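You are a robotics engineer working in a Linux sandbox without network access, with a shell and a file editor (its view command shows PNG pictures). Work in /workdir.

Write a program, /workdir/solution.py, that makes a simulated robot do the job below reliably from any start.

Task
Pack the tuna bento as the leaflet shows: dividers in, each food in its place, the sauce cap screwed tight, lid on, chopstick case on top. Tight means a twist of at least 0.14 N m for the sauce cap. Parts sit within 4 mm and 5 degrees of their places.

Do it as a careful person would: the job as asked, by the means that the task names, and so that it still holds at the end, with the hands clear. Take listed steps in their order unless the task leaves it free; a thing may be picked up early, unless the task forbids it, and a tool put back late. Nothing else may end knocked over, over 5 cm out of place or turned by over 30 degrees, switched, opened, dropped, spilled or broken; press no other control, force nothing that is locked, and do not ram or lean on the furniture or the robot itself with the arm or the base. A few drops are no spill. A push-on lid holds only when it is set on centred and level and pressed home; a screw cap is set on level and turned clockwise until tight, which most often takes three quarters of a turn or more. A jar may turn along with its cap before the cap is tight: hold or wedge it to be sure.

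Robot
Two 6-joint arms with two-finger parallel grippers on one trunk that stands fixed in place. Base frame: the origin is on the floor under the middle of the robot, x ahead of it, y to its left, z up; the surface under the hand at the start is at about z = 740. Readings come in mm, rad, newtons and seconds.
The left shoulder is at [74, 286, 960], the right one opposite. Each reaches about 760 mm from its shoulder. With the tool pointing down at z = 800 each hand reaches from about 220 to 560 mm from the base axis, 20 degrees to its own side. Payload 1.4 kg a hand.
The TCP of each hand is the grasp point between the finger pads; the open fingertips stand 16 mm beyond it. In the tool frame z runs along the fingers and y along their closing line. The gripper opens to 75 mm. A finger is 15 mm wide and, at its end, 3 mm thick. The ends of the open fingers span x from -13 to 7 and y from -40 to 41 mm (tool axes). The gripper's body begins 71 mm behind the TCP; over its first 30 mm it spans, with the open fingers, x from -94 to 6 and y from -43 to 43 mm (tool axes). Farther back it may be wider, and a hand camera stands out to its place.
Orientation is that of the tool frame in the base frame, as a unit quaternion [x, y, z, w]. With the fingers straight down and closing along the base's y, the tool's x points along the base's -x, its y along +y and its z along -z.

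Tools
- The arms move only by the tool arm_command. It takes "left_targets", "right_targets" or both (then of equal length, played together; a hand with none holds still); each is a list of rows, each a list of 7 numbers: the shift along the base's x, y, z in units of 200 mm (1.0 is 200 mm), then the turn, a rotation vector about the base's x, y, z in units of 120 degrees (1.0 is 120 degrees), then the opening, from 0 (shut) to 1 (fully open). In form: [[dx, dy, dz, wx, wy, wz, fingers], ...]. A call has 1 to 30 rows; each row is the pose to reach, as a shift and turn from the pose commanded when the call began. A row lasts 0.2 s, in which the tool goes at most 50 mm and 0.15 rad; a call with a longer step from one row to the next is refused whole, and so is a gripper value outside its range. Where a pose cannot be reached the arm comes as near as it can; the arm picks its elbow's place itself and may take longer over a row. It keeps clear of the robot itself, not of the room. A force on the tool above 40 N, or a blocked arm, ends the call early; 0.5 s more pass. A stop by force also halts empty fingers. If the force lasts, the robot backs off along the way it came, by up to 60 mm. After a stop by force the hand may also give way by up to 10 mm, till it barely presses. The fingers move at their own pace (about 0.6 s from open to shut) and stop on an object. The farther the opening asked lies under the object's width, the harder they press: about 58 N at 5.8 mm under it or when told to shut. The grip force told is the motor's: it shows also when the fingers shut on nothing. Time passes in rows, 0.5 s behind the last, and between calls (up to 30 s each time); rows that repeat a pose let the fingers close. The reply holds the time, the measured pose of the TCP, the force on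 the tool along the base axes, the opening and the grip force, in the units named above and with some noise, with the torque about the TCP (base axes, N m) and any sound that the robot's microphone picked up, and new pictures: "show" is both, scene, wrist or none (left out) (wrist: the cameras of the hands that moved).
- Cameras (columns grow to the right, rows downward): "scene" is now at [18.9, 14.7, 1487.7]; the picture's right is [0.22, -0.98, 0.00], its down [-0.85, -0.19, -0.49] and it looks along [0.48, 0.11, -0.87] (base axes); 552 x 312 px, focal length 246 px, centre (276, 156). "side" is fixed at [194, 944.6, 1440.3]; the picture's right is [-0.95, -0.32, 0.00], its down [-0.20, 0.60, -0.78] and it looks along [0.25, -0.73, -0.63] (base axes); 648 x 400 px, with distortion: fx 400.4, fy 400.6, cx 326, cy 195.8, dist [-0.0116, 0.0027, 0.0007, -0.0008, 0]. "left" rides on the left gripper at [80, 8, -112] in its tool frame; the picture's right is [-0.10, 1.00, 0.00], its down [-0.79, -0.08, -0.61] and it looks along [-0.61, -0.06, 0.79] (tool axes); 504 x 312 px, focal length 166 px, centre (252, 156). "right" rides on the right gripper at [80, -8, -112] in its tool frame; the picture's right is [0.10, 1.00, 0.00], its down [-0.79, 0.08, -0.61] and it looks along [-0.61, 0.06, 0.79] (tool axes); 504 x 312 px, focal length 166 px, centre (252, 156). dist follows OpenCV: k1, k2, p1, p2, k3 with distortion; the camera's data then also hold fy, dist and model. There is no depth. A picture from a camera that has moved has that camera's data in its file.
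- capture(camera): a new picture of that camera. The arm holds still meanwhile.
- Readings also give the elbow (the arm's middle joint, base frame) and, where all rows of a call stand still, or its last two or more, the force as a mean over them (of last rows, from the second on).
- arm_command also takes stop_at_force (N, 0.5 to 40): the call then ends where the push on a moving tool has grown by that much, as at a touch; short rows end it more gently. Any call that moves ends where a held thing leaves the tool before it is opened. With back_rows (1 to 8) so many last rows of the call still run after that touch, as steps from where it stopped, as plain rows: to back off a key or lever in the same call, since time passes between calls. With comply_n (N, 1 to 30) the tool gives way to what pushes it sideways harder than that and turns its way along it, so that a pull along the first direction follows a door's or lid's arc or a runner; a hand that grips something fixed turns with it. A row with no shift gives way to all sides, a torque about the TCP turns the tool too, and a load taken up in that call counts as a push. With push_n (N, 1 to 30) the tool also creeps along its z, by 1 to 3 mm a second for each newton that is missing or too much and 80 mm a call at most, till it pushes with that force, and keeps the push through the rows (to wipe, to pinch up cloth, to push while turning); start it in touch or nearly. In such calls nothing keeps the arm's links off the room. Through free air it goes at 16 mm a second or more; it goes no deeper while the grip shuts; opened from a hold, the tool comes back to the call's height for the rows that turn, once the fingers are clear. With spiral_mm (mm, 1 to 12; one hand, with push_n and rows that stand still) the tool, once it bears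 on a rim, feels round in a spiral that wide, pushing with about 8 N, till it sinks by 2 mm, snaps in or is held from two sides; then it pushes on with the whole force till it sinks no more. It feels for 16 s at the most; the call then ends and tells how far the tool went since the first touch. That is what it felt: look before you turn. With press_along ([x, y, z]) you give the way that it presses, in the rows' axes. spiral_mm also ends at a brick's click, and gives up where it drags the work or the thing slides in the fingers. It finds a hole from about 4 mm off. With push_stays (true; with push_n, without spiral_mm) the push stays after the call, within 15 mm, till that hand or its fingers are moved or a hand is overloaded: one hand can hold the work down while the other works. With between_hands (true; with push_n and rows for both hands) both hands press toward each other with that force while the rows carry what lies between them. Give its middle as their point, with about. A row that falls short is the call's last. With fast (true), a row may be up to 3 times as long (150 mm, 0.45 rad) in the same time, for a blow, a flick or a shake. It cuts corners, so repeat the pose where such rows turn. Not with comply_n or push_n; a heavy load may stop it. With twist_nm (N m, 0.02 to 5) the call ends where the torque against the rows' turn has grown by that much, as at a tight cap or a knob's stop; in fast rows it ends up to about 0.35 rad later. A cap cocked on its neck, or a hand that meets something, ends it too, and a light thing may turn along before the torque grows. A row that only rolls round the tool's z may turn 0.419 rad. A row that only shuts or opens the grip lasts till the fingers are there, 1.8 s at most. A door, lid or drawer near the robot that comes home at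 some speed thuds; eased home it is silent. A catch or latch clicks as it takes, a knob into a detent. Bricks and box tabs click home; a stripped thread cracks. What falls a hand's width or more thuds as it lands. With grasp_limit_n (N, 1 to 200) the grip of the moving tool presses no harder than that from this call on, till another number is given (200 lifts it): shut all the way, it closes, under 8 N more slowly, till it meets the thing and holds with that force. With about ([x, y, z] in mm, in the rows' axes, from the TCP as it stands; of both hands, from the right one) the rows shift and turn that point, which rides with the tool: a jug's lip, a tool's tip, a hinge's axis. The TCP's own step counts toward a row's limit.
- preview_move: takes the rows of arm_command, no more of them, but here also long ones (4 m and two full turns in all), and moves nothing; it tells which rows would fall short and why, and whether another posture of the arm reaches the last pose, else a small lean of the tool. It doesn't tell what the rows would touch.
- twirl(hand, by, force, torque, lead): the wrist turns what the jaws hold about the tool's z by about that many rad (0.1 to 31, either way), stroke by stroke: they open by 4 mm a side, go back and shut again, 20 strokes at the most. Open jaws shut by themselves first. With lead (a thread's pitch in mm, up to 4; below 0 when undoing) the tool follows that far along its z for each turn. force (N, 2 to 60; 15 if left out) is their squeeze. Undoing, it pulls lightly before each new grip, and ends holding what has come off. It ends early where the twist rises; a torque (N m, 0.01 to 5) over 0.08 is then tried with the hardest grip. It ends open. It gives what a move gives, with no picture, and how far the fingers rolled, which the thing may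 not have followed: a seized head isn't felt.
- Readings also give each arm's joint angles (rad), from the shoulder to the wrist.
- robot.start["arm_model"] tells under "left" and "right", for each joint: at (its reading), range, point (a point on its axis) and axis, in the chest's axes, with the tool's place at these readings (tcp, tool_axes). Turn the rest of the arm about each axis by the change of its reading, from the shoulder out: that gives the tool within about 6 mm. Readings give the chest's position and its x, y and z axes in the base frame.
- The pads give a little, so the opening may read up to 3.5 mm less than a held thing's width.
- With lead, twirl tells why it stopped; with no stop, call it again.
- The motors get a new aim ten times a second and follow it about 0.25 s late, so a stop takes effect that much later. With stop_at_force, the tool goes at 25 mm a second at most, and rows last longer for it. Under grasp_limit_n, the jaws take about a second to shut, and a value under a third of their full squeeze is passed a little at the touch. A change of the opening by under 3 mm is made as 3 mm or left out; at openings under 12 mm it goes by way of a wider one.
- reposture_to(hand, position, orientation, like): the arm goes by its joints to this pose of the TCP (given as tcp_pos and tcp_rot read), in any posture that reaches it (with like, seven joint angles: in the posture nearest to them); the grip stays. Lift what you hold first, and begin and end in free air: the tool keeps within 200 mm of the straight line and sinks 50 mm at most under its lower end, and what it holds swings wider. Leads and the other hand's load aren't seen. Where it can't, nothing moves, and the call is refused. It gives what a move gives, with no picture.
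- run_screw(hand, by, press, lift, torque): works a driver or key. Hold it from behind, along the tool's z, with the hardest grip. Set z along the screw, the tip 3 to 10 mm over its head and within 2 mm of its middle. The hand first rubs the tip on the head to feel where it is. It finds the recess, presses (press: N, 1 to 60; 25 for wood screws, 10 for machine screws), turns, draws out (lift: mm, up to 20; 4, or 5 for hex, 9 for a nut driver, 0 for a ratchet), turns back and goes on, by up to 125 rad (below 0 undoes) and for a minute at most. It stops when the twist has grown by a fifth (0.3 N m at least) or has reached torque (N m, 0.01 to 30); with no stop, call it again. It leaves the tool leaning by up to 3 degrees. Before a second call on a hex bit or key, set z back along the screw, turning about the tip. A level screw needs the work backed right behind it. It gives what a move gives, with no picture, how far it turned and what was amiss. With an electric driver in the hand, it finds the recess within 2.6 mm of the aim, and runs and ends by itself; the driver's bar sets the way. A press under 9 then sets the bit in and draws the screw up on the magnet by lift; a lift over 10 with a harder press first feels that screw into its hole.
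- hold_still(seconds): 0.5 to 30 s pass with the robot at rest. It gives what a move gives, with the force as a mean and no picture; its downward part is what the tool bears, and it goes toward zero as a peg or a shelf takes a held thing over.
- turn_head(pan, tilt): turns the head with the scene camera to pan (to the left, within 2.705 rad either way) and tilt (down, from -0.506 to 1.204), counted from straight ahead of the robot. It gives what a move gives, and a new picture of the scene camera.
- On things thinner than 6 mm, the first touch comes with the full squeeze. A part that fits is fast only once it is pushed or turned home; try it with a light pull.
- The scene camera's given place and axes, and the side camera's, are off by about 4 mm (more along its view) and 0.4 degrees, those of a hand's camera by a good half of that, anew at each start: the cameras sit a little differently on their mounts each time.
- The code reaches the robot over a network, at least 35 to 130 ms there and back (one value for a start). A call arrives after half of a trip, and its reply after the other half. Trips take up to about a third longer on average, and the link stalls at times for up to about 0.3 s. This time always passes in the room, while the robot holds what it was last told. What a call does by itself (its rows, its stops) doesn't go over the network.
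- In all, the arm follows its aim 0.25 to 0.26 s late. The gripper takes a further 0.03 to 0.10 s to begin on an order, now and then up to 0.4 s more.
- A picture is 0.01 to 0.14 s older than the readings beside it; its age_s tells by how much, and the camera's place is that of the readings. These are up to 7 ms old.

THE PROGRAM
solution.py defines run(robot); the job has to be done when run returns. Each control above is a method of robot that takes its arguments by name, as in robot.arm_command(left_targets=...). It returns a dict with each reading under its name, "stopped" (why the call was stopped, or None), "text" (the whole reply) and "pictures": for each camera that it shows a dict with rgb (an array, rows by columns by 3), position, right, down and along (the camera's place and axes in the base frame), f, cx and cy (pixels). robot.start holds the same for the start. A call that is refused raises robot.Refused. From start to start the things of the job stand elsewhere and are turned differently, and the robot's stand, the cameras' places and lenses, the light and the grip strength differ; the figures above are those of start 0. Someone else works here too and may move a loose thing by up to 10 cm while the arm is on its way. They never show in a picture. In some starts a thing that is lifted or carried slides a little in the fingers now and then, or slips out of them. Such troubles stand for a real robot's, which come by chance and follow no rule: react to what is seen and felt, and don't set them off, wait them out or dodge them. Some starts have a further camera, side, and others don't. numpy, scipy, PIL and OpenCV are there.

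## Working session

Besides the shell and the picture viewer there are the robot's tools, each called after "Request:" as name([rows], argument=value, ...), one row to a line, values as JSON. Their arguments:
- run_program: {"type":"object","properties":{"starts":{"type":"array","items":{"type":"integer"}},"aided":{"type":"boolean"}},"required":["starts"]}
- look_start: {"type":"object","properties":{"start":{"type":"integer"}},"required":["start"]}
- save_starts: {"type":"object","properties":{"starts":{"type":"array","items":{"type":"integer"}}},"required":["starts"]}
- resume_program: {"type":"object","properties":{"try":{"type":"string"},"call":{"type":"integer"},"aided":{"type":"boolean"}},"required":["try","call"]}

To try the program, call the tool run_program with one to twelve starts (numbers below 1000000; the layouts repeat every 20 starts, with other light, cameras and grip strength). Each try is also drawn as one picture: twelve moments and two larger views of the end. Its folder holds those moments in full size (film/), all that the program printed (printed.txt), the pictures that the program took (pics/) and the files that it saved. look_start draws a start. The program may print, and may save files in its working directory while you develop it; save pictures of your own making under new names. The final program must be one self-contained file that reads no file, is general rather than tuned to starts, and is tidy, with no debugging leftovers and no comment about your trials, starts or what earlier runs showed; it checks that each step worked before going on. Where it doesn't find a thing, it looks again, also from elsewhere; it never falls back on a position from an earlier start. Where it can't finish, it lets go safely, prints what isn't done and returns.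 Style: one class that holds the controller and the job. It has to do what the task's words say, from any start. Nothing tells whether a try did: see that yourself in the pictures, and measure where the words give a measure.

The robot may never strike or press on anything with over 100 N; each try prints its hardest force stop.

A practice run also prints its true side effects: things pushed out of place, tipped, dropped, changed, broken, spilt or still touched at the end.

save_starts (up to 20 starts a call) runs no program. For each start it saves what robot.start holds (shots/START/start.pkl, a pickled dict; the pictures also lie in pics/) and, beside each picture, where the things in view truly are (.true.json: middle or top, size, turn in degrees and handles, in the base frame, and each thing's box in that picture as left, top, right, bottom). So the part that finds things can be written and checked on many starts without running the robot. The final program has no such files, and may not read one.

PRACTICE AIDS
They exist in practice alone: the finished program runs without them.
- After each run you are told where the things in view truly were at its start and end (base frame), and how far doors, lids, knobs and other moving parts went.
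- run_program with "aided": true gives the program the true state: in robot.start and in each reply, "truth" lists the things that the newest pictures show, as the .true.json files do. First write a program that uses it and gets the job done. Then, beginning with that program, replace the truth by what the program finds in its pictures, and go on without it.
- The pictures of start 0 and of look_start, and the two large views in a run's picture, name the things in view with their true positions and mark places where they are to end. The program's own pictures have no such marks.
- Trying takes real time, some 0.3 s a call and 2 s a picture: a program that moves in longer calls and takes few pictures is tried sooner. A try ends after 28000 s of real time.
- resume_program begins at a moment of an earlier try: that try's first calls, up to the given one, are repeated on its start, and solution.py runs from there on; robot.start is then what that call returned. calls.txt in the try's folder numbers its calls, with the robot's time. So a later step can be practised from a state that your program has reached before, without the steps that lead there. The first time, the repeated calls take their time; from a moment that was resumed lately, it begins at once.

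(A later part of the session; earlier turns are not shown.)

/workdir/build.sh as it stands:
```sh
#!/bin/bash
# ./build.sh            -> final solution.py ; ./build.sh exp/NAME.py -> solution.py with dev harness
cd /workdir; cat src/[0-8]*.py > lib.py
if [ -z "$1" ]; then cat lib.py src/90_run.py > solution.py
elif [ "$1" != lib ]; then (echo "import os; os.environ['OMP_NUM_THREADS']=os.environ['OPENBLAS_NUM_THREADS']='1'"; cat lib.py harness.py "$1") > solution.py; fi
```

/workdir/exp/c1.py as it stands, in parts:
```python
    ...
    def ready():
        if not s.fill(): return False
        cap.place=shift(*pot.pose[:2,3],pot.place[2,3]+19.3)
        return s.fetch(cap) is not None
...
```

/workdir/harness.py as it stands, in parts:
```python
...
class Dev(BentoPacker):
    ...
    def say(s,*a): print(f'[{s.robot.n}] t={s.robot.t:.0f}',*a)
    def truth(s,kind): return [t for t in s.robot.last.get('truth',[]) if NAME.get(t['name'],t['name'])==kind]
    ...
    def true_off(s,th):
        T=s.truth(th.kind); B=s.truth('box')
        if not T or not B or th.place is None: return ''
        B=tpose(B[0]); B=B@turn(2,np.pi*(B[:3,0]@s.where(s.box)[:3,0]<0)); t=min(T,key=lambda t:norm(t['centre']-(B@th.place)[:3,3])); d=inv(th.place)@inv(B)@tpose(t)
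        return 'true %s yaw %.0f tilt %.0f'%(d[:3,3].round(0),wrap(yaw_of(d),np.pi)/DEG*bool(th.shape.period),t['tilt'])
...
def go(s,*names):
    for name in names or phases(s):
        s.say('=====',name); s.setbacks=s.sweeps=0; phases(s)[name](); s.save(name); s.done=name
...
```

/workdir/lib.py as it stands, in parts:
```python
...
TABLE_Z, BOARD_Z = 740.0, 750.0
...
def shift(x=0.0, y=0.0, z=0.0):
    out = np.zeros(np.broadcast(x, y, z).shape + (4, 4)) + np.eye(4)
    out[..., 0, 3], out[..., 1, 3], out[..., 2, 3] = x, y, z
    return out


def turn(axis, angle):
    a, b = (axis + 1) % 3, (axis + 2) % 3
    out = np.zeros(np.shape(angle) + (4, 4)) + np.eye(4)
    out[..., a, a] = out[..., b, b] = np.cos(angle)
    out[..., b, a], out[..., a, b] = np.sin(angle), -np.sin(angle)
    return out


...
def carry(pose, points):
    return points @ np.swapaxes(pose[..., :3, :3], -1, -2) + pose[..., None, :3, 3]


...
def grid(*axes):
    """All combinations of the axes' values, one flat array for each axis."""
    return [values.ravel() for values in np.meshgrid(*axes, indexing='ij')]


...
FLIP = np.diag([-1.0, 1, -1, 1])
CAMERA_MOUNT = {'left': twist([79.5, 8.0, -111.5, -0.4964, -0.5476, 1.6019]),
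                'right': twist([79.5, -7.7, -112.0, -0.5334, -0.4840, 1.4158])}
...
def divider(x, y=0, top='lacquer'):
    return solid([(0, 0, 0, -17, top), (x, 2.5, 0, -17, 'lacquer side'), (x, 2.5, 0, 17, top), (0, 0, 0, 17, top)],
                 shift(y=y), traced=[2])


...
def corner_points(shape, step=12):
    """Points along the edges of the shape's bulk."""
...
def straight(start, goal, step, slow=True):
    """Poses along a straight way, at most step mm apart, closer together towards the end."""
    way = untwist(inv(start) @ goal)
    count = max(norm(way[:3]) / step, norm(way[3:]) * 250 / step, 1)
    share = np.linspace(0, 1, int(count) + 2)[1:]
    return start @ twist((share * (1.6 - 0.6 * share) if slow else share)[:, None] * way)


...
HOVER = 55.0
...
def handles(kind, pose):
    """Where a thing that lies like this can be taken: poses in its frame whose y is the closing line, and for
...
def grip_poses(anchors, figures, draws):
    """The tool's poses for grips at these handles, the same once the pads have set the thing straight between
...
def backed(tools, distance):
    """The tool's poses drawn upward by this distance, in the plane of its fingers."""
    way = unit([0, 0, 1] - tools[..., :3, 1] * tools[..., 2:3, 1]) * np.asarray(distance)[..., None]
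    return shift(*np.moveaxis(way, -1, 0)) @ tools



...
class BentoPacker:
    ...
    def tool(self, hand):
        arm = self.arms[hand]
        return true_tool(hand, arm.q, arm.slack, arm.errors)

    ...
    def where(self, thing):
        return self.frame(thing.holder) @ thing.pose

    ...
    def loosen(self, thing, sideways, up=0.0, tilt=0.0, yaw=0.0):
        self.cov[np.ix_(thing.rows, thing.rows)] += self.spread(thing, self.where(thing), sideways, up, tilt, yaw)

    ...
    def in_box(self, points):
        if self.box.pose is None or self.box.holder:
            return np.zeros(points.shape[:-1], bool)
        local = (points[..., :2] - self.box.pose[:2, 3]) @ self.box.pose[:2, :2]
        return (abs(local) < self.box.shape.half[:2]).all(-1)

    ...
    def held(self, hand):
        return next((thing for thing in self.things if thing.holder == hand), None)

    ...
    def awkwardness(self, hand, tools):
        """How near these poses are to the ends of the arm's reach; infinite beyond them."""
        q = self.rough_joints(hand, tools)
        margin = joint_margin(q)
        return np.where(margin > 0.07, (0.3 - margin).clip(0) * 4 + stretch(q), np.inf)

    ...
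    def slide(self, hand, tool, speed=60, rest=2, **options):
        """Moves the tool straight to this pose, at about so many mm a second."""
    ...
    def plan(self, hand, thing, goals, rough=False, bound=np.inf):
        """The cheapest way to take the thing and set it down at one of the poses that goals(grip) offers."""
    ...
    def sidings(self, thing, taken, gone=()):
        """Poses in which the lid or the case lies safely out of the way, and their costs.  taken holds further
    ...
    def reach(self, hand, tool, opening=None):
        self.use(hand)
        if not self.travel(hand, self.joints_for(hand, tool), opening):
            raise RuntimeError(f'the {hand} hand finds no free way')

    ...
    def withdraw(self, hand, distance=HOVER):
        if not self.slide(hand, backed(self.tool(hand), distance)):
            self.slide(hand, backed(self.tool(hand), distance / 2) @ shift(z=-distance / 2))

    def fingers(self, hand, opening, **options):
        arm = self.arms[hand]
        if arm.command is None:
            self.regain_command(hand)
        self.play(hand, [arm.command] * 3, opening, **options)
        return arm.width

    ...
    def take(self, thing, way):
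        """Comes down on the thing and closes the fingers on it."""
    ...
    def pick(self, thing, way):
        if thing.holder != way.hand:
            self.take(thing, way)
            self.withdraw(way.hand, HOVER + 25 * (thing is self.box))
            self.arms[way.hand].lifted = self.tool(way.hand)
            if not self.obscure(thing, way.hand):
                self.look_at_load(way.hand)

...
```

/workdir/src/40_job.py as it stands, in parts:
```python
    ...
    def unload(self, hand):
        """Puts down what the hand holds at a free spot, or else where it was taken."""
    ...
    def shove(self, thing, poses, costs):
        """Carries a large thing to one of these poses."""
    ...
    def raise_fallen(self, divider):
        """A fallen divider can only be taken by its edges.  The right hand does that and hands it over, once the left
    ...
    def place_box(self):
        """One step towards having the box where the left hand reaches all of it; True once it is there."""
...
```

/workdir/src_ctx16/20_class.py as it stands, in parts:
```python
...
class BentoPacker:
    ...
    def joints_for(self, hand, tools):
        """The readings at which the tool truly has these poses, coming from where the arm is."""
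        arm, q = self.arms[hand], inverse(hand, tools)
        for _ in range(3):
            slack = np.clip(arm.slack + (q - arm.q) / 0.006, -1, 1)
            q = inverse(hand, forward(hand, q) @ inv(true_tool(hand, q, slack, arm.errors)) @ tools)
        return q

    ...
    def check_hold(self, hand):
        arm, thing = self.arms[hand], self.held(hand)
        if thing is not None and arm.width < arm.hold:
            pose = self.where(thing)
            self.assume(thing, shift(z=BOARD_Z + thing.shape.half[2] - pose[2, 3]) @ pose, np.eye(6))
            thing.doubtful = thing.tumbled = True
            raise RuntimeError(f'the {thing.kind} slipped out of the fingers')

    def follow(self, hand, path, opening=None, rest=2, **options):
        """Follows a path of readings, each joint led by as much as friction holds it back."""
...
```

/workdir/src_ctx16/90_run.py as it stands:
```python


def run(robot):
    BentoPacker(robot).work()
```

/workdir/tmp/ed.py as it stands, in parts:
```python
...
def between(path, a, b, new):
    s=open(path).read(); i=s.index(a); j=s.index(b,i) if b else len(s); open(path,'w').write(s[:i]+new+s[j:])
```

```bash
cd /workdir && cat harness.py; cat exp/d0.py; sed -n 1,200p mock.py
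```

```text
# ======== dev harness
import sys, pickle, time, traceback
np.set_printoptions(precision=1, suppress=True, linewidth=170)
NAME={'closed box':'box','bento box':'box','seared tuna slice':'tuna','omelette slice':'omelette','cucumber roll':'roll','bento lid':'lid'}
U=np.array([1,1,1,1/DEG,1/DEG,1/DEG])
def tpose(t): return shift(*t['centre'])@turn(2,t['yaw']*DEG)
class Tap:
    def __init__(s,robot): s._r=robot; s.start=robot.start; s.Refused=robot.Refused; s.n=0; s.t=robot.start.get('t',0); s.last=dict(robot.start); s.f=open('calls.pkl','wb'); s.packer=None; MOCK or pickle.dump((0,'start',{},{k:v for k,v in robot.start.items() if k not in('pictures',)}),s.f)
    def __getattr__(s,name):
        def call(**kw):
            s.n+=1
            try: r=getattr(s._r,name)(**kw)
            except s.Refused as e: print(f'[{s.n}] REFUSED',name,str(e)[:200]); raise
            s.last.update({k:v for k,v in r.items() if k!='pictures'}); s.t=r.get('t',s.t); s.pics=r.get('pictures')
            odd={k:v for k,v in r.items() if 'out of reach' in k or 'sound' in k or 'hear' in k or (k=='stopped' and v)}
            if 'push_n' in kw: odd=r['text'].split('chest')[-1][-400:]
            if odd: print(f'[{s.n}] t={s.t}',name,str(odd)[:400])
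            pickle.dump((s.n,name,kw,{k:v for k,v in r.items() if k not in('pictures','truth')}),s.f); s.f.flush()
            return r
        return call
class Dev(BentoPacker):
    def __init__(s,robot):
        s.obs=open('obs.pkl','wb'); s.quiet=False; s.t0=time.time(); super().__init__(Tap(robot))
    def say(s,*a): print(f'[{s.robot.n}] t={s.robot.t:.0f}',*a)
    def truth(s,kind): return [t for t in s.robot.last.get('truth',[]) if NAME.get(t['name'],t['name'])==kind]
    def of(s,kind): return [t for t in s.things if t.kind==kind]
    def from_truth(s):
        for kind in set(KINDS):
            for th,t in zip(s.of(kind),sorted(s.truth(kind),key=lambda t:-t['centre'][0])):
                P=tpose(t); flat=t['tilt']==0; s.assume(th,P,s.spread(th,P,4,.6 if flat else 3,.005 if flat else .03 if t['tilt']<5 else .3,.03))
        s.set_room(shift(*s.of('long divider')[0].pose[:3,3]))
    def view_of(s,camera,picture):
        v=super().view_of(camera,picture); v.n=s.robot.n; v.camera=camera; v.width=s.arms[camera].width if camera in s.arms else 0; v.gains=np.median(s.gains.get(camera,[np.ones(3)])[-9:],0); return v
    def observe(s,view,thing,*a,**k):
        rows=np.r_[:78,thing.rows]; M0,J=s.expect(view,thing); cov=J@s.cov[np.ix_(rows,rows)]@J.T; blocks=s.blocks(s.camera(view),[thing])
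        ok=super().observe(view,thing,*a,**k); M1,_=s.expect(view,thing)
        pickle.dump(dict(n=view.n,hand=view.hand,width=view.width,gains=view.gains,kind=thing.kind,held=thing.holder,stats=s.stats[:2],M0=M0,M1=M1,cov=cov,ok=ok,blocks=blocks,cam=s.camera(view)),s.obs); s.obs.flush()
        if not(s.quiet and ok): s.say(' see',thing.kind,thing.holder or '',untwist(inv(M0)@M1)*U if ok else 'FAILED %.2f %.2f'%s.stats[:2])
        return ok
    def layout(s):
        T=pickle.load(open('/workdir/tmp/truths.pkl','rb')); box=lambda L:np.array([t['centre'] for t in L if t['name']=='bento box'][0])
        return min(range(20),key=lambda n:norm(box(T[n])-box(s.robot.start['truth'])))
    def force(s,hand='left'): return np.array(s.robot.last.get(hand+'_mean force',s.robot.last[hand+'_ft_force']))
    def save(s,name):
        pickle.dump({k:v for k,v in vars(s).items() if k not in('robot','obs','t0')},open(name+'.state','wb')); s.say('state saved',name); open(name+'.stamp','w').write(repr((s.robot.t,list(s.robot.last['left_tcp_pos']))))
    def load(s,path):
        d=pickle.load(open(path,'rb')); new=s.things; vars(s).update(d)
        for a in s.arms.values(): vars(a).setdefault('gaps',[]); vars(a).setdefault('pace',1.); vars(a).setdefault('squeeze',0)
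        for t,n in zip(s.things,new): v={**vars(n),**vars(t)}; vars(t).clear(); vars(t).update(v); t.shape=SHAPES[t.kind]
    def hold_pot(s):
        s.fingers('right',0,grasp_limit_n=30); s.say(' HOLD POT',s.arms['right'].width); return super().hold_pot()
    def drag_box(s): s.say('DRAG',s.where(s.box)[:3,3],s.box_cost,s.box_costs(s.where(s.box)[None])); super().drag_box(); s.say(' dragged',s.where(s.box)[:3,3],s.box_cost)
    def take(s,th,way):
        if th.holder!=way.hand:
            g=way.grip; T=s.where(th)@g.pose; a=untwist(inv(g.pose)@g.held)[3:]/DEG
            s.say('PICK',th.kind,way.hand,s.where(th)[:3,3],'tilt %.0f tool tilt %.0f askew %.0f open %.0f/%.0f cost %.1f/%.1f'%(tilt_of(s.where(th))/DEG,tilt_of(T@FLIP)/DEG,norm(a),g.opening,g.width,g.cost,way.cost),'->',way.goal[:3,3],'yaw %.0f tilt %.0f'%(yaw_of(way.goal)/DEG,tilt_of(way.goal)/DEG))
        return super().take(th,way)
    def true_off(s,th):
        T=s.truth(th.kind); B=s.truth('box')
        if not T or not B or th.place is None: return ''
        B=tpose(B[0]); B=B@turn(2,np.pi*(B[:3,0]@s.where(s.box)[:3,0]<0)); t=min(T,key=lambda t:norm(t['centre']-(B@th.place)[:3,3])); d=inv(th.place)@inv(B)@tpose(t)
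        return 'true %s yaw %.0f tilt %.0f'%(d[:3,3].round(0),wrap(yaw_of(d),np.pi)/DEG*bool(th.shape.period),t['tilt'])
    def inspect(s,things):
        for th in things:
            super().inspect([th]); d=inv(th.place)@th.pose
            s.say('SITS' if s.sits(th) else 'OFF',th.kind,d[:3,3],'yaw %.1f tilt %.1f'%(wrap(yaw_of(d),np.pi)/DEG*bool(th.shape.period),tilt_of(d)/DEG),'doubt'*bool(th.doubtful),s.true_off(th))
    def grasp(s,h,th,g):
        m=s.miss(h,s.where(th)@g.pose)*U
        try: super().grasp(h,th,g)
        finally: s.say(' grasp miss',m,'width',s.arms[h].width,'force',s.robot.last.get(h+'_grip_force'))
    def release(s,h,goal,holder,sw):
        th=s.held(h)
        if holder: s.say(' release',untwist(inv(s.frame(holder)@goal)@s.where(th))*U,'width',s.arms[h].width,s.true_off(th))
        return super().release(h,goal,holder,sw)
    def gauge(s,b,g,w): s.say(' GAUGE',b.kind,'%.1f'%(s.arms[b.holder].width+.25*s.arms[b.holder].squeeze),g.width,[t['tilt'] for t in sorted(s.truth(b.kind),key=lambda t:norm(t['centre']-s.where(b)[:3,3]))[:1]]); super().gauge(b,g,w)
    def offsets(s,th,goal):
        h=super().offsets(th,goal); s.say(' height %.1f'%h[:,2].max(),untwist(inv(s.where(s.box)@goal)@s.where(th))*U,s.force()); return h
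    def back_off(s):
        s.setbacks=getattr(s,'setbacks',0)+1; s.say('setback',s.setbacks)
        if s.setbacks>LIMIT: raise KeyError('too many setbacks')
        super().back_off()
    def table_views(s,count):
        s.sweeps=getattr(s,'sweeps',0)+1; s.say('table views')
        if s.sweeps>LIMIT+1: raise KeyError('too many sweeps')
        return super().table_views(count)
    def look_for(s,th,p,r):
        s.merits=[]; n=s.robot.n; ok=super().look_for(th,p,r); s.say(' look for',th.kind,p[:3,3],r,'from',n,'%.2f'%ok,'' if th.pose is None else 'tilt %.0f'%(tilt_of(s.where(th))/DEG)); return ok
    def sees_pot(s,goal):
        ok=super().sees_pot(goal); s.say(' SEES POT',ok,s.pot.pose[:3,3],'%.2f %.2f'%s.stats[:2]); return ok
    def turn_down(s,arc):
        th=s.held('left'); rel=lambda:(inv(s.where(s.box))@s.where(th))[:3,3]-arc[0,:3,3]; old=s.approach; out=[rel()]
        def approach(*a): old(*a); out.append(rel()); out.append('F%.0f'%s.force()[2])
        s.approach=approach
        try: super().turn_down(arc)
        finally: del s.approach; s.say(' TURN',th.kind,len(arc),*out)
    def noted(s,thing,each,found):
        if not s.quiet: s.say(' noted',thing.kind,each.pose[:3,3],'tilt %.0f share %.2f outline %.2f merit %.0f'%(tilt_of(each.pose)/DEG,each.share,each.outline,each.merit))
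    def error(s,th):
        T=[t for t in s.robot.last.get('truth',[]) if NAME.get(t['name'],t['name'])==th.kind] or [t for t in s.robot.start.get('truth',[]) if NAME.get(t['name'],t['name'])==th.kind]
        if th.pose is None: return th.kind+' MISSING'
        if not T: return ''
        P=s.where(th); t=min(T,key=lambda t:norm(t['centre']-P[:3,3])); d=P[:3,3]-t['centre']; tl=tilt_of(P)/DEG; dy=abs(wrap(yaw_of(P)-t['yaw']*DEG,np.pi))/DEG*bool(th.shape.period)
        return f"{th.kind} off {norm(d[:2]):.0f} dz {d[2]:.0f} tilt {tl:.0f}/{t['tilt']:.0f} yaw {dy:.0f}" if norm(d[:2])>20 or abs(tl-t['tilt'])>8 or(dy>8 and tl<45) else ''
MOCK=False; LIMIT=5
def phases(s):
    def pack(*kinds): return lambda:[s.pack(k) for k in kinds]
    return dict(survey=s.survey,box=lambda:s.attempt('box',s.place_box),dividers=pack('long divider','short divider'),fan=lambda:s.attempt('fan',s.face_fan),
        tuna=pack('tuna'),omelette=pack('omelette'),rice=pack('rice ball'),cups=pack('ginger cup','bean cup'),rolls=pack('roll'),pot=pack('pot'),
        cap=lambda:s.attempt('cap',s.seal_pot),check=lambda:s.attempt('check',s.check_over),lid=pack('lid'),case=pack('case'))
def go(s,*names):
    for name in names or phases(s):
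        s.say('=====',name); s.setbacks=s.sweeps=0; phases(s)[name](); s.save(name); s.done=name
def resume(s):
    import glob
    for f in sorted(glob.glob('/workdir/runs/*/*.stamp'))[::-1]:
        t,p=eval(open(f).read())
        if s.robot.start['t']>0 and abs(t-s.robot.start['t'])<.35 and norm(np.subtract(p,s.robot.start['left_tcp_pos']))<2:
            s.load(f[:-5]+'state'); s.quiet=True; s.say('loaded',f); N=list(phases(s)); name=f.split('/')[-1][:-6]
            return N[N.index(name)+1:] if name in N else N
    return list(phases(s))
def run(robot):
    import contextlib
    s=Dev(robot); s.done=''; err=''
    with open('log.txt','w',buffering=1) as f, contextlib.redirect_stdout(sys.stdout if MOCK else f):
        try: experiment(s)
        except Exception: print(traceback.format_exc()); err=traceback.format_exc().splitlines()[-1]
    s.say('done',s.done,err,'real',round(time.time()-s.t0),'cpu',round(time.process_time()))
def experiment(s):
    s.quiet=True; go(s,'survey','box','dividers')
"""kinematic mock: python mock.py START...  (runs solution.py with vision stubbed)"""
import os,sys,pickle,json,time; os.environ['OMP_NUM_THREADS']=os.environ['OPENBLAS_NUM_THREADS']='1'
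sys.path.insert(0,'/workdir'); os.makedirs('/workdir/tmp/mock',exist_ok=True); os.chdir('/workdir/tmp/mock')
import solution as S; from solution import *
class Mock:
    class Refused(Exception): pass
    def __init__(s,n):
        s.start=pickle.load(open(f'/workdir/shots/{n}/start.pkl','rb')); s.t=0; s.n=n
        s.start['truth']=pickle.load(open('/workdir/tmp/truths.pkl','rb'))[n]
        p=S.BentoPacker(SimpleNamespace(start=s.start)); s.cmd={h:a.q.copy() for h,a in p.arms.items()}; s.q={h:q.copy() for h,q in s.cmd.items()}; s.w={h:75. for h in SIDE}; s.want=0
    def reply(s):
        r=dict(t=s.t,stopped=None,pictures={},text='')
        for h,q in s.q.items():
            k=SIDE[h]; r[h+'_joint angles']=[-k*q[0],q[1],0,q[2],q[3],k*q[4]+np.pi/2,k*q[5]]; r[h+'_tcp_pos']=forward(h,q)[:3,3]; r[h+'_width']=s.w[h]; r[h+'_ft_force']=[0,0,0]; r[h+'_grip_force']=0; r[h+'_torque']=[0,0,0]
        return r
    def reposture_to(s,hand,position,orientation):
        T=shift(*position); T[:3,:3]=Rotation.from_quat(orientation).as_matrix(); s.cmd[hand]=inverse(hand,T); s.t+=.8; return s.reply()
    def arm_command(s,**kw):
        for h in SIDE:
            rows=np.array(kw.get(h+'_targets',[]))
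            if len(rows):
                T0=forward(h,s.cmd[h]); prev=T0; s.t+=.2*len(rows)+.6
                for r in rows:
                    T=twist(np.r_[0,0,0,r[3:6]*120*DEG])@T0; T[:3,3]=T0[:3,3]+r[:3]*200; d=untwist(inv(prev)@T); prev=T
                    assert norm(d[:3])<=50 and norm(d[3:])<=.15,d
                    q=s.cmd[h]=inverse(h,T); q=q+JOINT_SINK; lag=friction_lag(h,q); s.q[h]=np.clip(s.q[h],q-lag,q+lag)
                    assert joint_margin(q)>-.03,('out of reach',h,q)
                s.w[h]=r[6]*75 or s.want
        return s.reply()
    def capture(s,camera): s.t+=.3; return dict(pictures={camera:None})
    def turn_head(s,**k): return s.reply()
    def twirl(s,**k): return s.reply()
    def hold_still(s,**k): return s.reply()
S.MOCK=True
S.Dev.view_of=lambda s,c,p:SimpleNamespace(hand=c,q=s.arms[c].q,slack=s.arms[c].slack,n=0)
S.Dev.observe=lambda s,v,t,*a,**k:True
S.Dev.shown=lambda s,v,t:0
S.centre_on=lambda v,sh,p:(p,1); S.swivel=lambda v,p:0
def look_for(s,thing,*a): thing.doubtful=False; return True
S.Dev.look_for=look_for
_f=S.Dev.face_fan
S.Dev.face_fan=lambda s:True
S.lengthwise=lambda *a:0
S.Dev.hold_pot=lambda s:True
_p=S.Dev.pack
def pack(s,kind):
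    if kind==os.environ.get('PUSH'): s.box.pose=shift(85,-35)@s.box.pose@turn(2,.65)
    if os.environ.get('FLAT') and kind=='long divider':
        r=np.random.default_rng(s.robot._r.n); th=s.dividers[0]; th.pose=shift(r.uniform(18,25),r.uniform(-10,10),-14.5)@th.pose@turn(2,r.uniform(-.1,.1))@turn(0,np.pi/2*r.choice([-1,1]))
    if os.environ.get('FLAT') and kind=='short divider':
        r=np.random.default_rng(s.robot._r.n); th=s.dividers[1]; th.pose=shift(r.uniform(10,25),r.uniform(-10,10),-6)@th.pose@turn(2,r.uniform(-.1,.1))@turn(0,np.pi/2*r.choice([-1,1]))
    _p(s,kind)
S.Dev.pack=pack
S.Dev.twist_tight=lambda s,t:True
_g=S.Dev.grasp
def grasp(s,hand,thing,grip): s.robot._r.want=27.5 if getattr(thing,'lies',0) and grip.width<40 else min(grip.width,37 if 'closed' in thing.kind else 99); return _g(s,hand,thing,grip)
S.Dev.grasp=grasp
_sp=S.Dev.sees_pot
def sees_pot(s,g): s.nsp=getattr(s,'nsp',0)+1; _sp(s,g); return s.nsp%2==1
S.Dev.sees_pot=sees_pot
def survey(s):
    n=s.robot._r.n; arms=s.arms; s.load(f'/workdir/runs/{"023" if n<10 else "024"}_start{n}/survey.state'); s.arms=arms
    for a in arms.values(): a.margin=15
    for h in SIDE: s.arms[h].errors[:]=0
    T=s.robot.start['truth']; off=s.dividers[0].pose[:3,3]-[t for t in T if t['name']=='long divider'][0]['centre']; off[2]=0
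    for th in s.things[1:3]+s.things[6:]:
        if th.pose is None: th.pose=shift(430,-300,767.8)@turn(1,np.pi/2)
        th.pose=shift(*-off)@th.pose; th.tumbled=False
    keep={id(t):t.pose for t in s.things}; s.from_truth(); s.set_room(s.dividers[0].pose@turn(2,np.pi/2))
    s.cap.pose=shift(*s.cap.pose[:2,3],754.8)
    s.pot.pose=shift(*s.pot.pose[:2,3],767.8 if n in(11,18) else 764.5)@turn(1,np.pi/2*(n in(11,18)))
    for th in s.things[6:17]:
        t=min(s.truth(th.kind),key=lambda t:norm(t['centre']-th.pose[:3,3])); b=s.beyond_board(th.pose[:3,3]); out=unit(s.beyond_board(th.pose[:3,3]+np.eye(3))-b)
        if t['tilt']==90 and th.kind=='rice ball': continue
        if t['tilt']==90 and th.kind=='tuna': th.pose=th.pose@turn(1,np.pi/2)
        elif t['tilt']: th.pose[:3,:3]=Rotation.from_rotvec(t['tilt']*DEG*np.cross([0,0,1],out)).as_matrix()@th.pose[:3,:3]
    for th in s.things:
        if th.kind=='rice ball' and s.beyond_board(th.pose[:3,3])>-14:
            a=th.pose[:3,0]@s.outward(th.pose[:3,3]); th.ambiguous=abs(a)>.45; th.pose=th.pose@turn(2,np.pi*(a<0)); th.lies=min(s.truth(th.kind),key=lambda t:norm(t['centre']-th.pose[:3,3]))['tilt']==90
    for h in SIDE: s.park(h)
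S.Dev.survey=survey
if __name__=='__main__':
    for n in sys.argv[1:]:
        t0=time.time(); m=Mock(int(n)); print('== start',n); S.run(m); print(f'   sim {m.t:.0f} s, cpu {time.time()-t0:.0f} s')
```

```bash
cd /workdir && cat > tmp/e1.py <<'EOF'
from ed import *
between('src/40_job.py','    def raise_fallen(','    def place_box(','''    def raise_fallen(self, divider):
        """A fallen divider can only be taken by its edges.  The right hand does that and hands it over, for which
        the tool's y has to point to the divider's top.  If need be, the left hand first lays it ready."""
        pose = self.where(divider)
        if divider.holder != 'right':
            goals = lambda grip: (pose[None], np.inf if grip.held[2, 1] < 0 else 0)
            way = self.plan('right', divider, goals, bound=3 + 3 * divider.tries)
            if way is None:
                divider.tries += 1
                poses, costs = self.sidings(divider, [])
                poses, costs = np.r_[poses, poses @ turn(2, np.pi)] @ shift(z=-14.5), np.r_[costs, costs]
                tools = poses @ shift(62, 0, np.array([[14], [70]])) @ FLIP
                costs = 3 * costs + self.awkwardness('right', tools).sum(0).clip(0, 20)
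                lying = turn(0, -np.pi / 2) @ turn(2, np.pi * (pose[2, 1] > 0))
                return self.shove(divider, poses @ lying, costs)
            self.pick(divider, way)
        return self.hand_over(divider)

    def hand_over(self, divider):
        """The right hand holds the divider out about upright, and the left one takes it from above by its other half."""
        anchors, figures = handles(divider.kind, np.eye(4))
        pose = min(grip_poses(anchors, figures, np.zeros((len(anchors), 5)))[0],
                   key=lambda pose: (pose @ CAMERA_MOUNT['left'])[0, 3] * inv(divider.pose)[0, 3])
        x, y, yaw, roll = grid(np.arange(270, 451, 30), np.arange(-90, 151, 30), np.arange(36) * np.pi / 18, [-0.35, 0, 0.35])
        spots = shift(x, y, BOARD_Z + 150) @ turn(2, yaw) @ turn(0, roll)
        costs = abs(roll) + 2 * self.in_box(carry(spots, corner_points(divider.shape, 60))).any(1)
        for back in (0, 100):
            costs += self.awkwardness('left', backed(spots @ pose, back))
            costs += self.awkwardness('right', spots @ inv(divider.pose) @ shift(z=-0.6 * back))
        if np.isinf(costs.min()):
            self.unload('right')
            raise RuntimeError(f'the {divider.kind} cannot be handed over')
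        spot = spots[np.argmin(costs)]
        self.reach('right', spot @ inv(divider.pose))
        self.reach('left', backed(spot @ pose, 100), 25)
        self.loosen(divider, 2, 2, 0.02, 0.02)
        grip = SimpleNamespace(pose=pose, held=pose, width=5, opening=25)
        try:
            self.take(divider, SimpleNamespace(hand='left', grip=grip))
        except RuntimeError:
            self.withdraw('left', 90)
            raise
        self.fingers('right', 55)
        self.slide('right', self.tool('right') @ shift(z=-60))
        self.withdraw('left', 40)
        self.arms['left'].lifted = self.tool('left')

''')
EOF
cd tmp && python e1.py && cd .. && ./build.sh exp/d0.py && FLAT=1 timeout 550 python mock.py 0 1 3 7 2>&1 | grep -v "state saved" | cut -c1-220 | tail -70
```

```text
AttributeError: 'types.SimpleNamespace' object has no attribute 'cost'

[85] t=155 done box AttributeError: 'types.SimpleNamespace' object has no attribute 'cost' real 40 cpu 69
   sim 155 s, cpu 40 s
== start 7
[0] t=0 ===== survey
[4] t=9 ===== box
[4] t=9 PICK box left [541. 205. 777.] tilt 0 tool tilt 0 askew 0 open 25/5 cost 0.0/0.0 -> [507.8 268.1 777.5] yaw 91 tilt 0
[12] t=23  grasp miss [ 0.   0.1 -0.  -0.   0.  -0. ] width 4.6 force 0
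[21] t=36 ===== dividers
placing the long divider: the long divider cannot be moved
[21] t=36 setback 1
placing the long divider: the long divider cannot be moved
[21] t=36 setback 2
placing the long divider: the long divider cannot be moved
[21] t=36 setback 3
placing the long divider: the long divider cannot be moved
[21] t=36 setback 4
placing the long divider: the long divider cannot be moved
[21] t=36 setback 5
placing the long divider: the long divider cannot be moved
[21] t=36 setback 6
Traceback (most recent call last):
  File "/workdir/solution.py", line 2608, in attempt
    if step(*arguments):
       ~~~~^^^^^^^^^^^^
  File "/workdir/solution.py", line 2598, in fill
    goal = self.fetch(thing) if thing and not self.sits(thing) else None
           ~~~~~~~~~~^^^^^^^
  File "/workdir/solution.py", line 2571, in fetch
    return self.raise_fallen(thing)
           ~~~~~~~~~~~~~~~~~^^^^^^^
  File "/workdir/solution.py", line 2447, in raise_fallen
    return self.shove(divider, poses @ lying, costs)
           ~~~~~~~~~~^^^^^^^^^^^^^^^^^^^^^^^^^^^^^^^
  File "/workdir/solution.py", line 2429, in shove
    raise RuntimeError(f'the {thing.kind} cannot be moved')
RuntimeError: the long divider cannot be moved

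During handling of the above exception, another exception occurred:

Traceback (most recent call last):
  File "/workdir/solution.py", line 2800, in run
    try: experiment(s)
         ~~~~~~~~~~^^^
  File "/workdir/solution.py", line 2804, in experiment
    s.quiet=True; go(s,'survey','box','dividers')
                  ~~^^^^^^^^^^^^^^^^^^^^^^^^^^^^^
  File "/workdir/solution.py", line 2787, in go
    s.say('=====',name); s.setbacks=s.sweeps=0; phases(s)[name](); s.save(name); s.done=name
                                                ~~~~~~~~~~~~~~~^^
  File "/workdir/solution.py", line 2781, in <lambda>
    def pack(*kinds): return lambda:[s.pack(k) for k in kinds]
                                     ~~~~~~^^^
  File "/workdir/mock.py", line 52, in pack
    _p(s,kind)
    ~~^^^^^^^^
  File "/workdir/solution.py", line 2634, in pack
    self.attempt(f'placing the {kind}', self.fill)
    ~~~~~~~~~~~~^^^^^^^^^^^^^^^^^^^^^^^^^^^^^^^^^^
  File "/workdir/solution.py", line 2612, in attempt
    self.back_off()
    ~~~~~~~~~~~~~^^
  File "/workdir/solution.py", line 2755, in back_off
    if s.setbacks>LIMIT: raise KeyError('too many setbacks')
                         ^^^^^^^^^^^^^^^^^^^^^^^^^^^^^^^^^^^
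KeyError: 'too many setbacks'

[21] t=36 done box KeyError: 'too many setbacks' real 20 cpu 89
   sim 36 s, cpu 20 s
```

```bash
cd /workdir && sed -i "s/g.opening,g.width,g.cost,way.cost),'->',way.goal\[:3,3\],'yaw %.0f tilt %.0f'%(yaw_of(way.goal)\/DEG,tilt_of(way.goal)\/DEG))/g.opening,g.width,getattr(g,'cost',0),getattr(way,'cost',0)),*(('->',way.goal[:3,3],'yaw %.0f tilt %.0f'%(yaw_of(way.goal)\/DEG,tilt_of(way.goal)\/DEG)) if hasattr(way,'goal') else ()))/" harness.py && cat >> harness.py <<'EOF'
EOF
python - <<'EOF'
import re
s=open('/workdir/harness.py').read()
if 'def raise_fallen' not in s:
    s=s.replace("    def true_off(s,th):","    def raise_fallen(s,th): s.say('FALLEN',th.kind,th.holder,s.where(th)[:3,3],s.where(th)[:3,1],s.where(th)[:3,2],s.where(s.box)[:3,3]); return super().raise_fallen(th)\n    def true_off(s,th):")
open('/workdir/harness.py','w').write(s)
EOF
./build.sh exp/d0.py && (FLAT=1 timeout 550 python mock.py 0 1 > tmp/m1.txt 2>&1 & FLAT=1 timeout 550 python mock.py 3 7 > tmp/m2.txt 2>&1; wait); cat tmp/m1.txt tmp/m2.txt | grep -E "==|PICK|FALLEN|done|placing" | cut -c1-200
```

```text
== start 0
[0] t=0 ===== survey
[4] t=10 ===== box
[4] t=10 PICK lid left [427. 489. 761.] tilt 0 tool tilt 1 askew 0 open 53/33 cost 0.0/0.3 -> [410.6 610.  751. ] yaw 0 tilt 0
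[20] t=32 PICK case left [478.5 269.2 758.7] tilt 1 tool tilt 0 askew 0 open 42/22 cost 0.1/0.1 -> [305.6 310.  759. ] yaw 90 tilt 0
[36] t=57 PICK box left [547.  22. 775.] tilt 0 tool tilt 15 askew 0 open 25/5 cost 0.3/0.3 -> [515.6 295.  777.5] yaw -90 tilt 0
[53] t=87 ===== dividers
[53] t=87 FALLEN long divider None [415.5  65.4 752.5] [ 0. -0. -1.] [ 1.  -0.1  0. ] [515.5 295.  777.5]
[53] t=87 PICK long divider left [415.5  65.4 752.5] tilt 90 tool tilt 16 askew 0 open 54/34 cost 1.7/5.5 -> [455.6  -5.  752.5] yaw -60 tilt 90
[69] t=115 FALLEN long divider None [455.6  -5.  752.5] [ 0. -0. -1.] [0.9 0.5 0. ] [515.5 295.  777.5]
[69] t=115 PICK long divider right [455.6  -5.  752.5] tilt 90 tool tilt 25 askew 0 open 54/34 cost 1.5/2.6 -> [455.6  -5.  752.5] yaw -60 tilt 90
[83] t=148 PICK long divider left [270.   90.  900.1] tilt 20 tool tilt 20 askew 0 open 25/5 cost 0.0/0.0
[113] t=190 PICK short divider left [317.  70. 767.] tilt 0 tool tilt 16 askew 0 open 25/5 cost 0.3/0.5 -> [515.5 335.2 777. ] yaw 0 tilt 0
[141] t=227 FALLEN short divider None [374.6  65.4 761. ] [ 0. -0. -1.] [ 1.  -0.1  0. ] [515.5 295.  777.5]
[141] t=227 PICK short divider left [374.6  65.4 761. ] tilt 90 tool tilt 8 askew 0 open 54/34 cost 0.2/2.6 -> [440.6  25.  752.5] yaw -60 tilt 90
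[157] t=250 FALLEN short divider None [440.6  25.  752.5] [ 0. -0. -1.] [0.9 0.5 0. ] [515.5 295.  777.5]
[157] t=250 PICK short divider right [440.6  25.  752.5] tilt 90 tool tilt 33 askew 0 open 54/34 cost 1.6/2.4 -> [440.6  25.  752.5] yaw -60 tilt 90
[170] t=283 PICK short divider left [270.   90.  900.1] tilt 20 tool tilt 20 askew 0 open 25/5 cost 0.0/0.0
[191] t=318 PICK short divider left [350.5 370.  767. ] tilt 0 tool tilt 16 askew 0 open 25/5 cost 0.3/0.5 -> [515.5 254.8 777. ] yaw 0 tilt 0
[219] t=353 done dividers  real 32 cpu 33
== start 1
[0] t=0 ===== survey
[4] t=9 ===== box
[4] t=9 PICK box left [482. 255. 777.] tilt 0 tool tilt 0 askew 0 open 25/5 cost 0.0/0.0 -> [465.6 305.  777.5] yaw 90 tilt 0
[21] t=35 ===== dividers
[21] t=35 FALLEN long divider None [364.6 179.  752.5] [ 0. -0.  1.] [-1.   0.1  0. ] [465.5 305.  777.5]
[21] t=35 PICK long divider left [364.6 179.  752.5] tilt 90 tool tilt 8 askew 0 open 54/34 cost 1.5/5.0 -> [360.6  35.  752.5] yaw -15 tilt 90
[37] t=60 FALLEN long divider None [360.6  35.  752.5] [-0.  0.  1.] [-0.3 -1.   0. ] [465.5 305.  777.5]
[37] t=60 PICK long divider right [360.6  35.  752.5] tilt 90 tool tilt 8 askew 0 open 54/34 cost 2.0/4.0 -> [360.6  35.  752.5] yaw -15 tilt 90
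[52] t=105 PICK long divider left [269.9  30.  900. ] tilt 20 tool tilt 20 askew 0 open 25/5 cost 0.0/0.0
[82] t=148 PICK short divider left [267. 170. 767.] tilt 0 tool tilt 16 askew 0 open 25/5 cost 0.3/0.5 -> [465.5 264.8 777. ] yaw 0 tilt 0
[110] t=185 FALLEN short divider None [322.7 179.  761. ] [ 0. -0.  1.] [-1.   0.1  0. ] [465.5 305.  777.5]
[110] t=185 PICK short divider right [322.7 179.  761. ] tilt 90 tool tilt 25 askew 0 open 54/34 cost 0.5/0.6 -> [322.7 179.  761. ] yaw -94 tilt 90
[122] t=215 PICK short divider left [270.   30.  900.1] tilt 20 tool tilt 20 askew 0 open 25/5 cost 0.0/0.0
[142] t=246 PICK short divider left [315.5 350.  767. ] tilt 0 tool tilt 16 askew 0 open 25/5 cost 0.3/0.5 -> [465.5 345.2 777. ] yaw -180 tilt 0
[169] t=280 done dividers  real 15 cpu 48
== start 3
[0] t=0 ===== survey
[4] t=9 ===== box
[4] t=9 PICK lid left [524. 598. 761.] tilt 0 tool tilt 45 askew 0 open 53/33 cost 0.9/3.6 -> [407.6 803.  751. ] yaw -90 tilt 0
[21] t=36 PICK case left [490.7 418.9 759.9] tilt 0 tool tilt 0 askew 0 open 42/22 cost 0.0/1.4 -> [347.6 413.  759. ] yaw 90 tilt 0
[37] t=61 PICK box left [562. 217. 777.] tilt 0 tool tilt 0 askew 0 open 25/5 cost 0.0/0.0 -> [467.6 503.  777.5] yaw -75 tilt 0
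[53] t=85 ===== dividers
[53] t=85 FALLEN long divider None [453.6 212.7 752.5] [0. 0. 1.] [-1.  -0.1  0. ] [467.5 502.9 777.5]
[53] t=85 PICK long divider left [453.6 212.7 752.5] tilt 90 tool tilt 8 askew 0 open 54/34 cost 1.5/9.1 -> [377.6 113.  752.5] yaw -15 tilt 90
[70] t=113 FALLEN long divider None [377.5 113.  751.5] [-0.  0.  1.] [-0.3 -1.   0. ] [467.5 502.9 777.5]
[70] t=113 PICK long divider right [377.5 113.  751.5] tilt 90 tool tilt 8 askew 0 open 54/34 cost 0.2/0.2 -> [377.5 113.  751.5] yaw -15 tilt 90
[85] t=155 PICK long divider left [269.9  30.  900. ] tilt 20 tool tilt 20 askew 0 open 25/5 cost 0.0/0.0
[115] t=198 PICK short divider left [359. 218. 767.] tilt 0 tool tilt 16 askew 0 open 25/5 cost 0.3/0.5 -> [457.1 541.8 777. ] yaw 15 tilt 0
[144] t=240 FALLEN short divider None [408.3 212.7 761. ] [0. 0. 1.] [-1.  -0.1  0. ] [467.5 502.9 777.5]
[144] t=240 PICK short divider left [408.3 212.7 761. ] tilt 90 tool tilt 0 askew 0 open 54/34 cost 0.0/4.4 -> [422.6 113.  752.5] yaw -15 tilt 90
[160] t=265 FALLEN short divider None [422.7 113.3 752.5] [-0.  0.  1.] [-0.3 -1.   0. ] [467.5 502.9 777.5]
[160] t=265 PICK short divider right [422.7 113.3 752.5] tilt 90 tool tilt 25 askew 0 open 42/34 cost 2.0/3.5 -> [422.7 113.3 752.5] yaw -15 tilt 90
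[175] t=306 PICK short divider left [270.  120.  900.1] tilt 20 tool tilt 20 askew 0 open 25/5 cost 0.0/0.0
[195] t=338 PICK short divider left [422.5  68.  767. ] tilt 0 tool tilt 16 askew 0 open 25/5 cost 0.3/0.5 -> [477.9 464.1 777. ] yaw -165 tilt 0
[223] t=374 done dividers  real 50 cpu 51
== start 7
[0] t=0 ===== survey
[4] t=9 ===== box
[4] t=9 PICK box left [541. 205. 777.] tilt 0 tool tilt 0 askew 0 open 25/5 cost 0.0/0.0 -> [507.8 268.1 777.5] yaw 91 tilt 0
[21] t=36 ===== dividers
[21] t=36 FALLEN long divider None [408.4 228.9 752.5] [0. 0. 1.] [-1.  -0.1  0. ] [507.7 268.2 777.5]
placing the long divider: the long divider cannot be moved
[21] t=36 FALLEN long divider None [408.4 228.9 752.5] [0. 0. 1.] [-1.  -0.1  0. ] [507.7 268.2 777.5]
placing the long divider: the long divider cannot be moved
[21] t=36 FALLEN long divider None [408.4 228.9 752.5] [0. 0. 1.] [-1.  -0.1  0. ] [507.7 268.2 777.5]
placing the long divider: the long divider cannot be moved
[21] t=36 FALLEN long divider None [408.4 228.9 752.5] [0. 0. 1.] [-1.  -0.1  0. ] [507.7 268.2 777.5]
placing the long divider: the long divider cannot be moved
[21] t=36 FALLEN long divider None [408.4 228.9 752.5] [0. 0. 1.] [-1.  -0.1  0. ] [507.7 268.2 777.5]
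placing the long divider: the long divider cannot be moved
[21] t=36 FALLEN long divider None [408.4 228.9 752.5] [0. 0. 1.] [-1.  -0.1  0. ] [507.7 268.2 777.5]
placing the long divider: the long divider cannot be moved
    def raise_fallen(s,th): s.say('FALLEN',th.kind,th.holder,s.where(th)[:3,3],s.where(th)[:3,1],s.where(th)[:3,2],s.where(s.box)[:3,3]); return super().raise_fallen(th)
    s.say('=====',name); s.setbacks=s.sweeps=0; phases(s)[name](); s.save(name); s.done=name
    self.attempt(f'placing the {kind}', self.fill)
[21] t=36 done box KeyError: 'too many setbacks' real 18 cpu 69
```

```bash
cd /workdir && cat > exp/d2.py <<'EOF'
def dropping(s,victim,r):
    "lets the thing go once, on the way to the box"
    old=s.withdraw; state={'n':0}
    def withdraw(hand,distance=HOVER):
        th=s.held(hand); old(hand,distance)
        if th is not None and not state['n'] and victim(th):
            state['n']=1; w=s.arms[hand].width; d=shift(r.uniform(0,35),r.uniform(-40,40),r.uniform(-20,25))
            s.slide(hand,d@s.tool(hand)@turn(0,r.choice([-1,1])*r.uniform(.1,.3)),rest=0); s.say('DROP',th.kind,d[:3,3])
            hold=s.arms[hand].hold; s.arms[hand].hold=0
            s.follow(hand,s.joints_for(hand,straight(s.tool(hand),backed(s.tool(hand),25),8)),w+9); s.fingers(hand,0); s.arms[hand].hold=hold
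            s.say('TRUE',[(t['centre'],t['yaw'],t['tilt']) for t in s.truth(th.kind)]); s.check_hold(hand)
    s.withdraw=withdraw
def experiment(s):
    import os
    n=int(os.getcwd().split('start')[-1]); s.quiet=True; go(s,'survey','box'); k=n//20%3; r=np.random.default_rng(n); seen=[]
    def victim(th):
        if th in s.dividers and th not in seen: seen.append(th)
        return len(seen)==k+1 and th is seen[-1]
    dropping(s,victim,r)
    def save(name): w=s.withdraw; del s.withdraw,s.save; s.save(name); s.withdraw=w; s.save=save
    s.save=save
    go(s,'dividers')
EOF
./build.sh exp/d2.py; cat src/20_class.py | sed -n 1,174p
```

```text
# ---------------------------------------------------------------- the controller and the job

KINDS = (['box', 'lid', 'case', 'long divider'] + ['short divider'] * 2 + ['tuna'] * 3 + ['omelette'] * 2
         + ['rice ball'] * 2 + ['ginger cup', 'bean cup'] + ['roll'] * 2 + ['pot', 'cap'])
PARKED = {'left': np.array([1.25, -0.15, 1.5, 1.4, 0, 0]), 'right': np.array([-0.15, -0.4, 1.3, 1.4, 0, 0])}
JOINT_LEVER = np.array([400, 450, 450, 250, 180, 120])
# How far a joint may jump as it breaks loose, backward and forward.
JOINT_JOLT = np.array([[2, 9, 5, 4, 2.5, 2.5], [2, 5, 5, 4, 2.5, 2.5]]) / 1e3
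JOINT_CHOICES = np.c_[tuple(grid(*[[0, 1]] * 6))][1:]


class BentoPacker:
    def __init__(self, robot):
        self.robot = robot
        self.rng = np.random.default_rng(0)
        self.arms = {hand: SimpleNamespace(q=None, goal=None, command=None, slack=np.zeros(6), errors=ERROR_MEAN.copy(),
                                           width=75.0, squeeze=0, opening=75.0, margin=45, hold=0, sliding=None, lifted=None,
                                           gaps=[], pace=1.0, rows=np.arange(36) + 36 * k)
                     for k, hand in enumerate(SIDE)}
        self.things = [SimpleNamespace(number=k, kind=kind, shape=SHAPES[kind], pose=None, holder=None, origin=None,
                                       place=None, seated=False, doubtful=False, tumbled=False, ambiguous=False,
                                       ignored=False, heading=np.zeros(3), shunned=[], tries=0,
                                       rows=np.arange(6) + 72 + 6 * k)
                       for k, kind in enumerate(KINDS)]
        self.box, self.lid, self.case, *self.dividers = self.things[:6]
        self.pot, self.cap = self.things[-2:]
        self.cov = np.diag(np.r_[ERROR_SPREAD, ERROR_SPREAD, np.zeros(6 * len(KINDS))]**2)
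        self.gains, self.fixtures, self.floors, self.board, self.leaflet = {}, [], [], None, None
        self.front, self.examined, self.packed, self.box_cost = np.eye(4), None, [], np.inf
        self.capping = self.tight = False
        self.take_readings(robot.start)

    # ------------------------------------------------------------ moving the arms

    def take_readings(self, reply):
        for hand, arm in self.arms.items():
            angles, side = reply[hand + '_joint angles'], SIDE[hand]
            tool = forward(hand, [-side * angles[0], angles[1], angles[3], angles[4],
                                  side * (angles[5] - np.pi / 2), side * angles[6]])
            tool[:3, 3] = reply[hand + '_tcp_pos']
            self.joints_moved(arm, inverse(hand, tool))
            arm.width, arm.squeeze = reply[hand + '_width'], reply[hand + '_grip_force']
        return reply

    def joints_moved(self, arm, q):
        """Follows the joints' play; the wandering part of the errors is forgotten with the way covered."""
        if arm.q is not None:
            moved = np.sign(q - arm.q) * np.maximum(abs(q - arm.q) - 0.0015, 0)
            arm.slack = np.clip(arm.slack + moved / 0.003, -1, 1)
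            kept, rows = np.exp(-norm(moved) / 0.6 - 0.2 * np.minimum(abs(moved) / 0.01, 1)), arm.rows[WANDER]
            arm.errors[WANDER] *= kept
            self.cov[rows] *= kept[:, None]
            self.cov[:, rows] *= kept
            self.cov[rows, rows] += (1 - kept**2) * ERROR_SPREAD[WANDER]**2
        arm.q = q
        if arm.command is None:
            arm.goal = q

    def tool(self, hand):
        arm = self.arms[hand]
        return true_tool(hand, arm.q, arm.slack, arm.errors)

    def joints_for(self, hand, tools):
        """The readings at which the tool truly has these poses, coming from where the arm is."""
        arm, q = self.arms[hand], inverse(hand, tools)
        for _ in range(3):
            slack = np.clip(arm.slack + (q - arm.q) / 0.006, -1, 1)
            q = inverse(hand, forward(hand, q) @ inv(true_tool(hand, q, slack, arm.errors)) @ tools)
        return q

    def regain_command(self, hand):
        """Rows count from the commanded pose, which is unknown at the start and after a stop: set it anew."""
        arm = self.arms[hand]
        q = np.clip(arm.q, JOINT_LOW, JOINT_HIGH)
        tool = forward(hand, q - JOINT_SINK)
        arm.command, arm.goal = q, q
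        try:
            self.take_readings(self.robot.reposture_to(hand=hand, position=tool[:3, 3].tolist(),
                                                       orientation=Rotation.from_matrix(tool[:3, :3]).as_quat().tolist()))
        except self.robot.Refused:
            arm.command = arm.q + JOINT_SINK

    def play(self, hand, commands, opening=None, **options):
        """Runs the arm through these joint commands; returns the last reply, or None if it was stopped."""
        arm = self.arms[hand]
        if arm.command is None:
            self.regain_command(hand)
        arm.opening = arm.opening if opening is None else float(np.clip(opening, 0, 75))
        dense = [arm.command]
        for q in commands:
            step = untwist(inv(forward(hand, dense[-1])) @ forward(hand, q))
            count = int(max(norm(step[:3]) / 44, norm(step[3:]) / 0.135, abs(q - dense[-1]).max() / 0.15)) + 1
            dense += list(np.linspace(dense[-1], q, count + 1)[1:])
        for first in range(1, len(dense), 30):
            start, tools = (forward(hand, q - JOINT_SINK) for q in (arm.command, dense[first:first + 30]))
            rows = np.c_[(tools - start)[:, :3, 3] / 200, untwist(tools @ inv(start))[:, 3:] / (120 * DEG),
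                         np.full(len(tools), arm.opening / 75)]
            reply = self.take_readings(self.robot.arm_command(**{hand + '_targets': rows.tolist()}, **options))
            arm.command = dense[first + len(tools) - 1]
            if reply['stopped'] or 'push_n' in options or any('out of reach' in key for key in reply):
                for each in self.arms.values():
                    each.command, each.goal = None, each.q
                reply = None
                break
        self.check_hold(hand)
        return reply

    def check_hold(self, hand):
        arm, thing = self.arms[hand], self.held(hand)
        if thing is not None and arm.width < arm.hold:
            pose = self.where(thing)
            self.assume(thing, shift(z=BOARD_Z + thing.shape.half[2] - pose[2, 3]) @ pose, np.eye(6))
            thing.doubtful = thing.tumbled = True
            raise RuntimeError(f'the {thing.kind} slipped out of the fingers')

    def follow(self, hand, path, opening=None, rest=2, **options):
        """Follows a path of readings, each joint led by as much as friction holds it back."""
        arm = self.arms[hand]
        if arm.command is None:
            self.regain_command(hand)
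        path = np.vstack([arm.goal, path])
        lag = friction_lag(hand, path)
        lead, commands = np.clip((arm.command - arm.goal) / lag[0], -1, 1), []
        for k in range(1, len(path)):
            lead = np.clip(lead + (path[k] - path[k - 1]) / 0.004, -1, 1)
            commands.append(path[k] + lead * lag[k])
        arm.goal = path[-1]
        return self.play(hand, commands + commands[-1:] * rest, opening, **options)

    def sweep(self, hand, way, pace):
        """A path by the joints through these angles, which slows down towards each of them."""
        path = [self.arms[hand].goal]
        for goal in way:
            start = path[-1]
            step = untwist(inv(forward(hand, start)) @ forward(hand, goal))
            count = max(norm(step[:3]) / 34, norm(step[3:]) / 0.11, abs(goal - start).max() / 0.11) / pace
            if count > 0.05:
                share = np.r_[np.linspace(0, 1 - 0.4 / max(count, 1), int(count) + 2)[1:], 1]
                path += list(start + share[:, None] * (goal - start))
        return path[1:] + path[-1:]

    def miss(self, hand, target):
        return untwist(inv(self.tool(hand)) @ target)

    def settle(self, hand, target, tolerance, tries=6):
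        """Works the tool up to this pose against the joints' friction, moving as few joints as will do.
        An outstretched arm swings past its aim, and is then given smaller steps."""
        arm, tolerance = self.arms[hand], np.array(tolerance)
        for _ in range(tries):
            miss = self.miss(hand, target) / tolerance
            if arm.command is None or abs(miss).max() < 1:
                break
            slopes = (untwist(inv(forward(hand, arm.q)) @ forward(hand, arm.q + 1e-5 * np.eye(6))) / tolerance).T * 1e5
            some = slopes * JOINT_CHOICES[:, None]
            ways = np.linalg.solve(np.swapaxes(some, 1, 2) @ some + 400 * np.eye(6), (miss @ some)[..., None])[..., 0]
            jolt = (JOINT_CHOICES * (norm(slopes, axis=0) * JOINT_JOLT[(ways > 0) * 1, np.arange(6)])**2).sum(1)
            way = arm.pace * ways[np.argmin(((ways @ slopes.T - miss)**2).sum(1) + 0.4 * jolt)]
            sign, lag = np.sign(way), friction_lag(hand, arm.q) * (0.7 + 0.3 * arm.pace)
            lead = np.clip(sign * (arm.command - arm.q) + np.maximum(0.002, 0.6 * abs(way)),
                           lag + arm.errors[12:18] * (1 - sign * arm.slack) + abs(way), 1.4 * lag + 0.012 + abs(way))
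            self.play(hand, [np.where(sign, arm.q + sign * lead, arm.command)] * 3)
            before, after = (miss * tolerance)[:3], self.miss(hand, target)[:3]
            swung = norm(before) > 3.5 and after @ before < -0.6 * before @ before
            arm.pace = np.clip(arm.pace * (0.45 if swung else 1.25), 0.2, 1)
        self.relax(hand)

    def relax(self, hand):
        """Takes the strain off joints that stick far behind their command, lest they jump later."""
        arm = self.arms[hand]
        lag = friction_lag(hand, arm.q)
        if arm.command is not None and (abs(arm.command - arm.q) > 1.15 * lag).any():
            self.play(hand, [np.clip(arm.command, arm.q - 0.7 * lag, arm.q + 0.7 * lag)])
        arm.goal = arm.q
```

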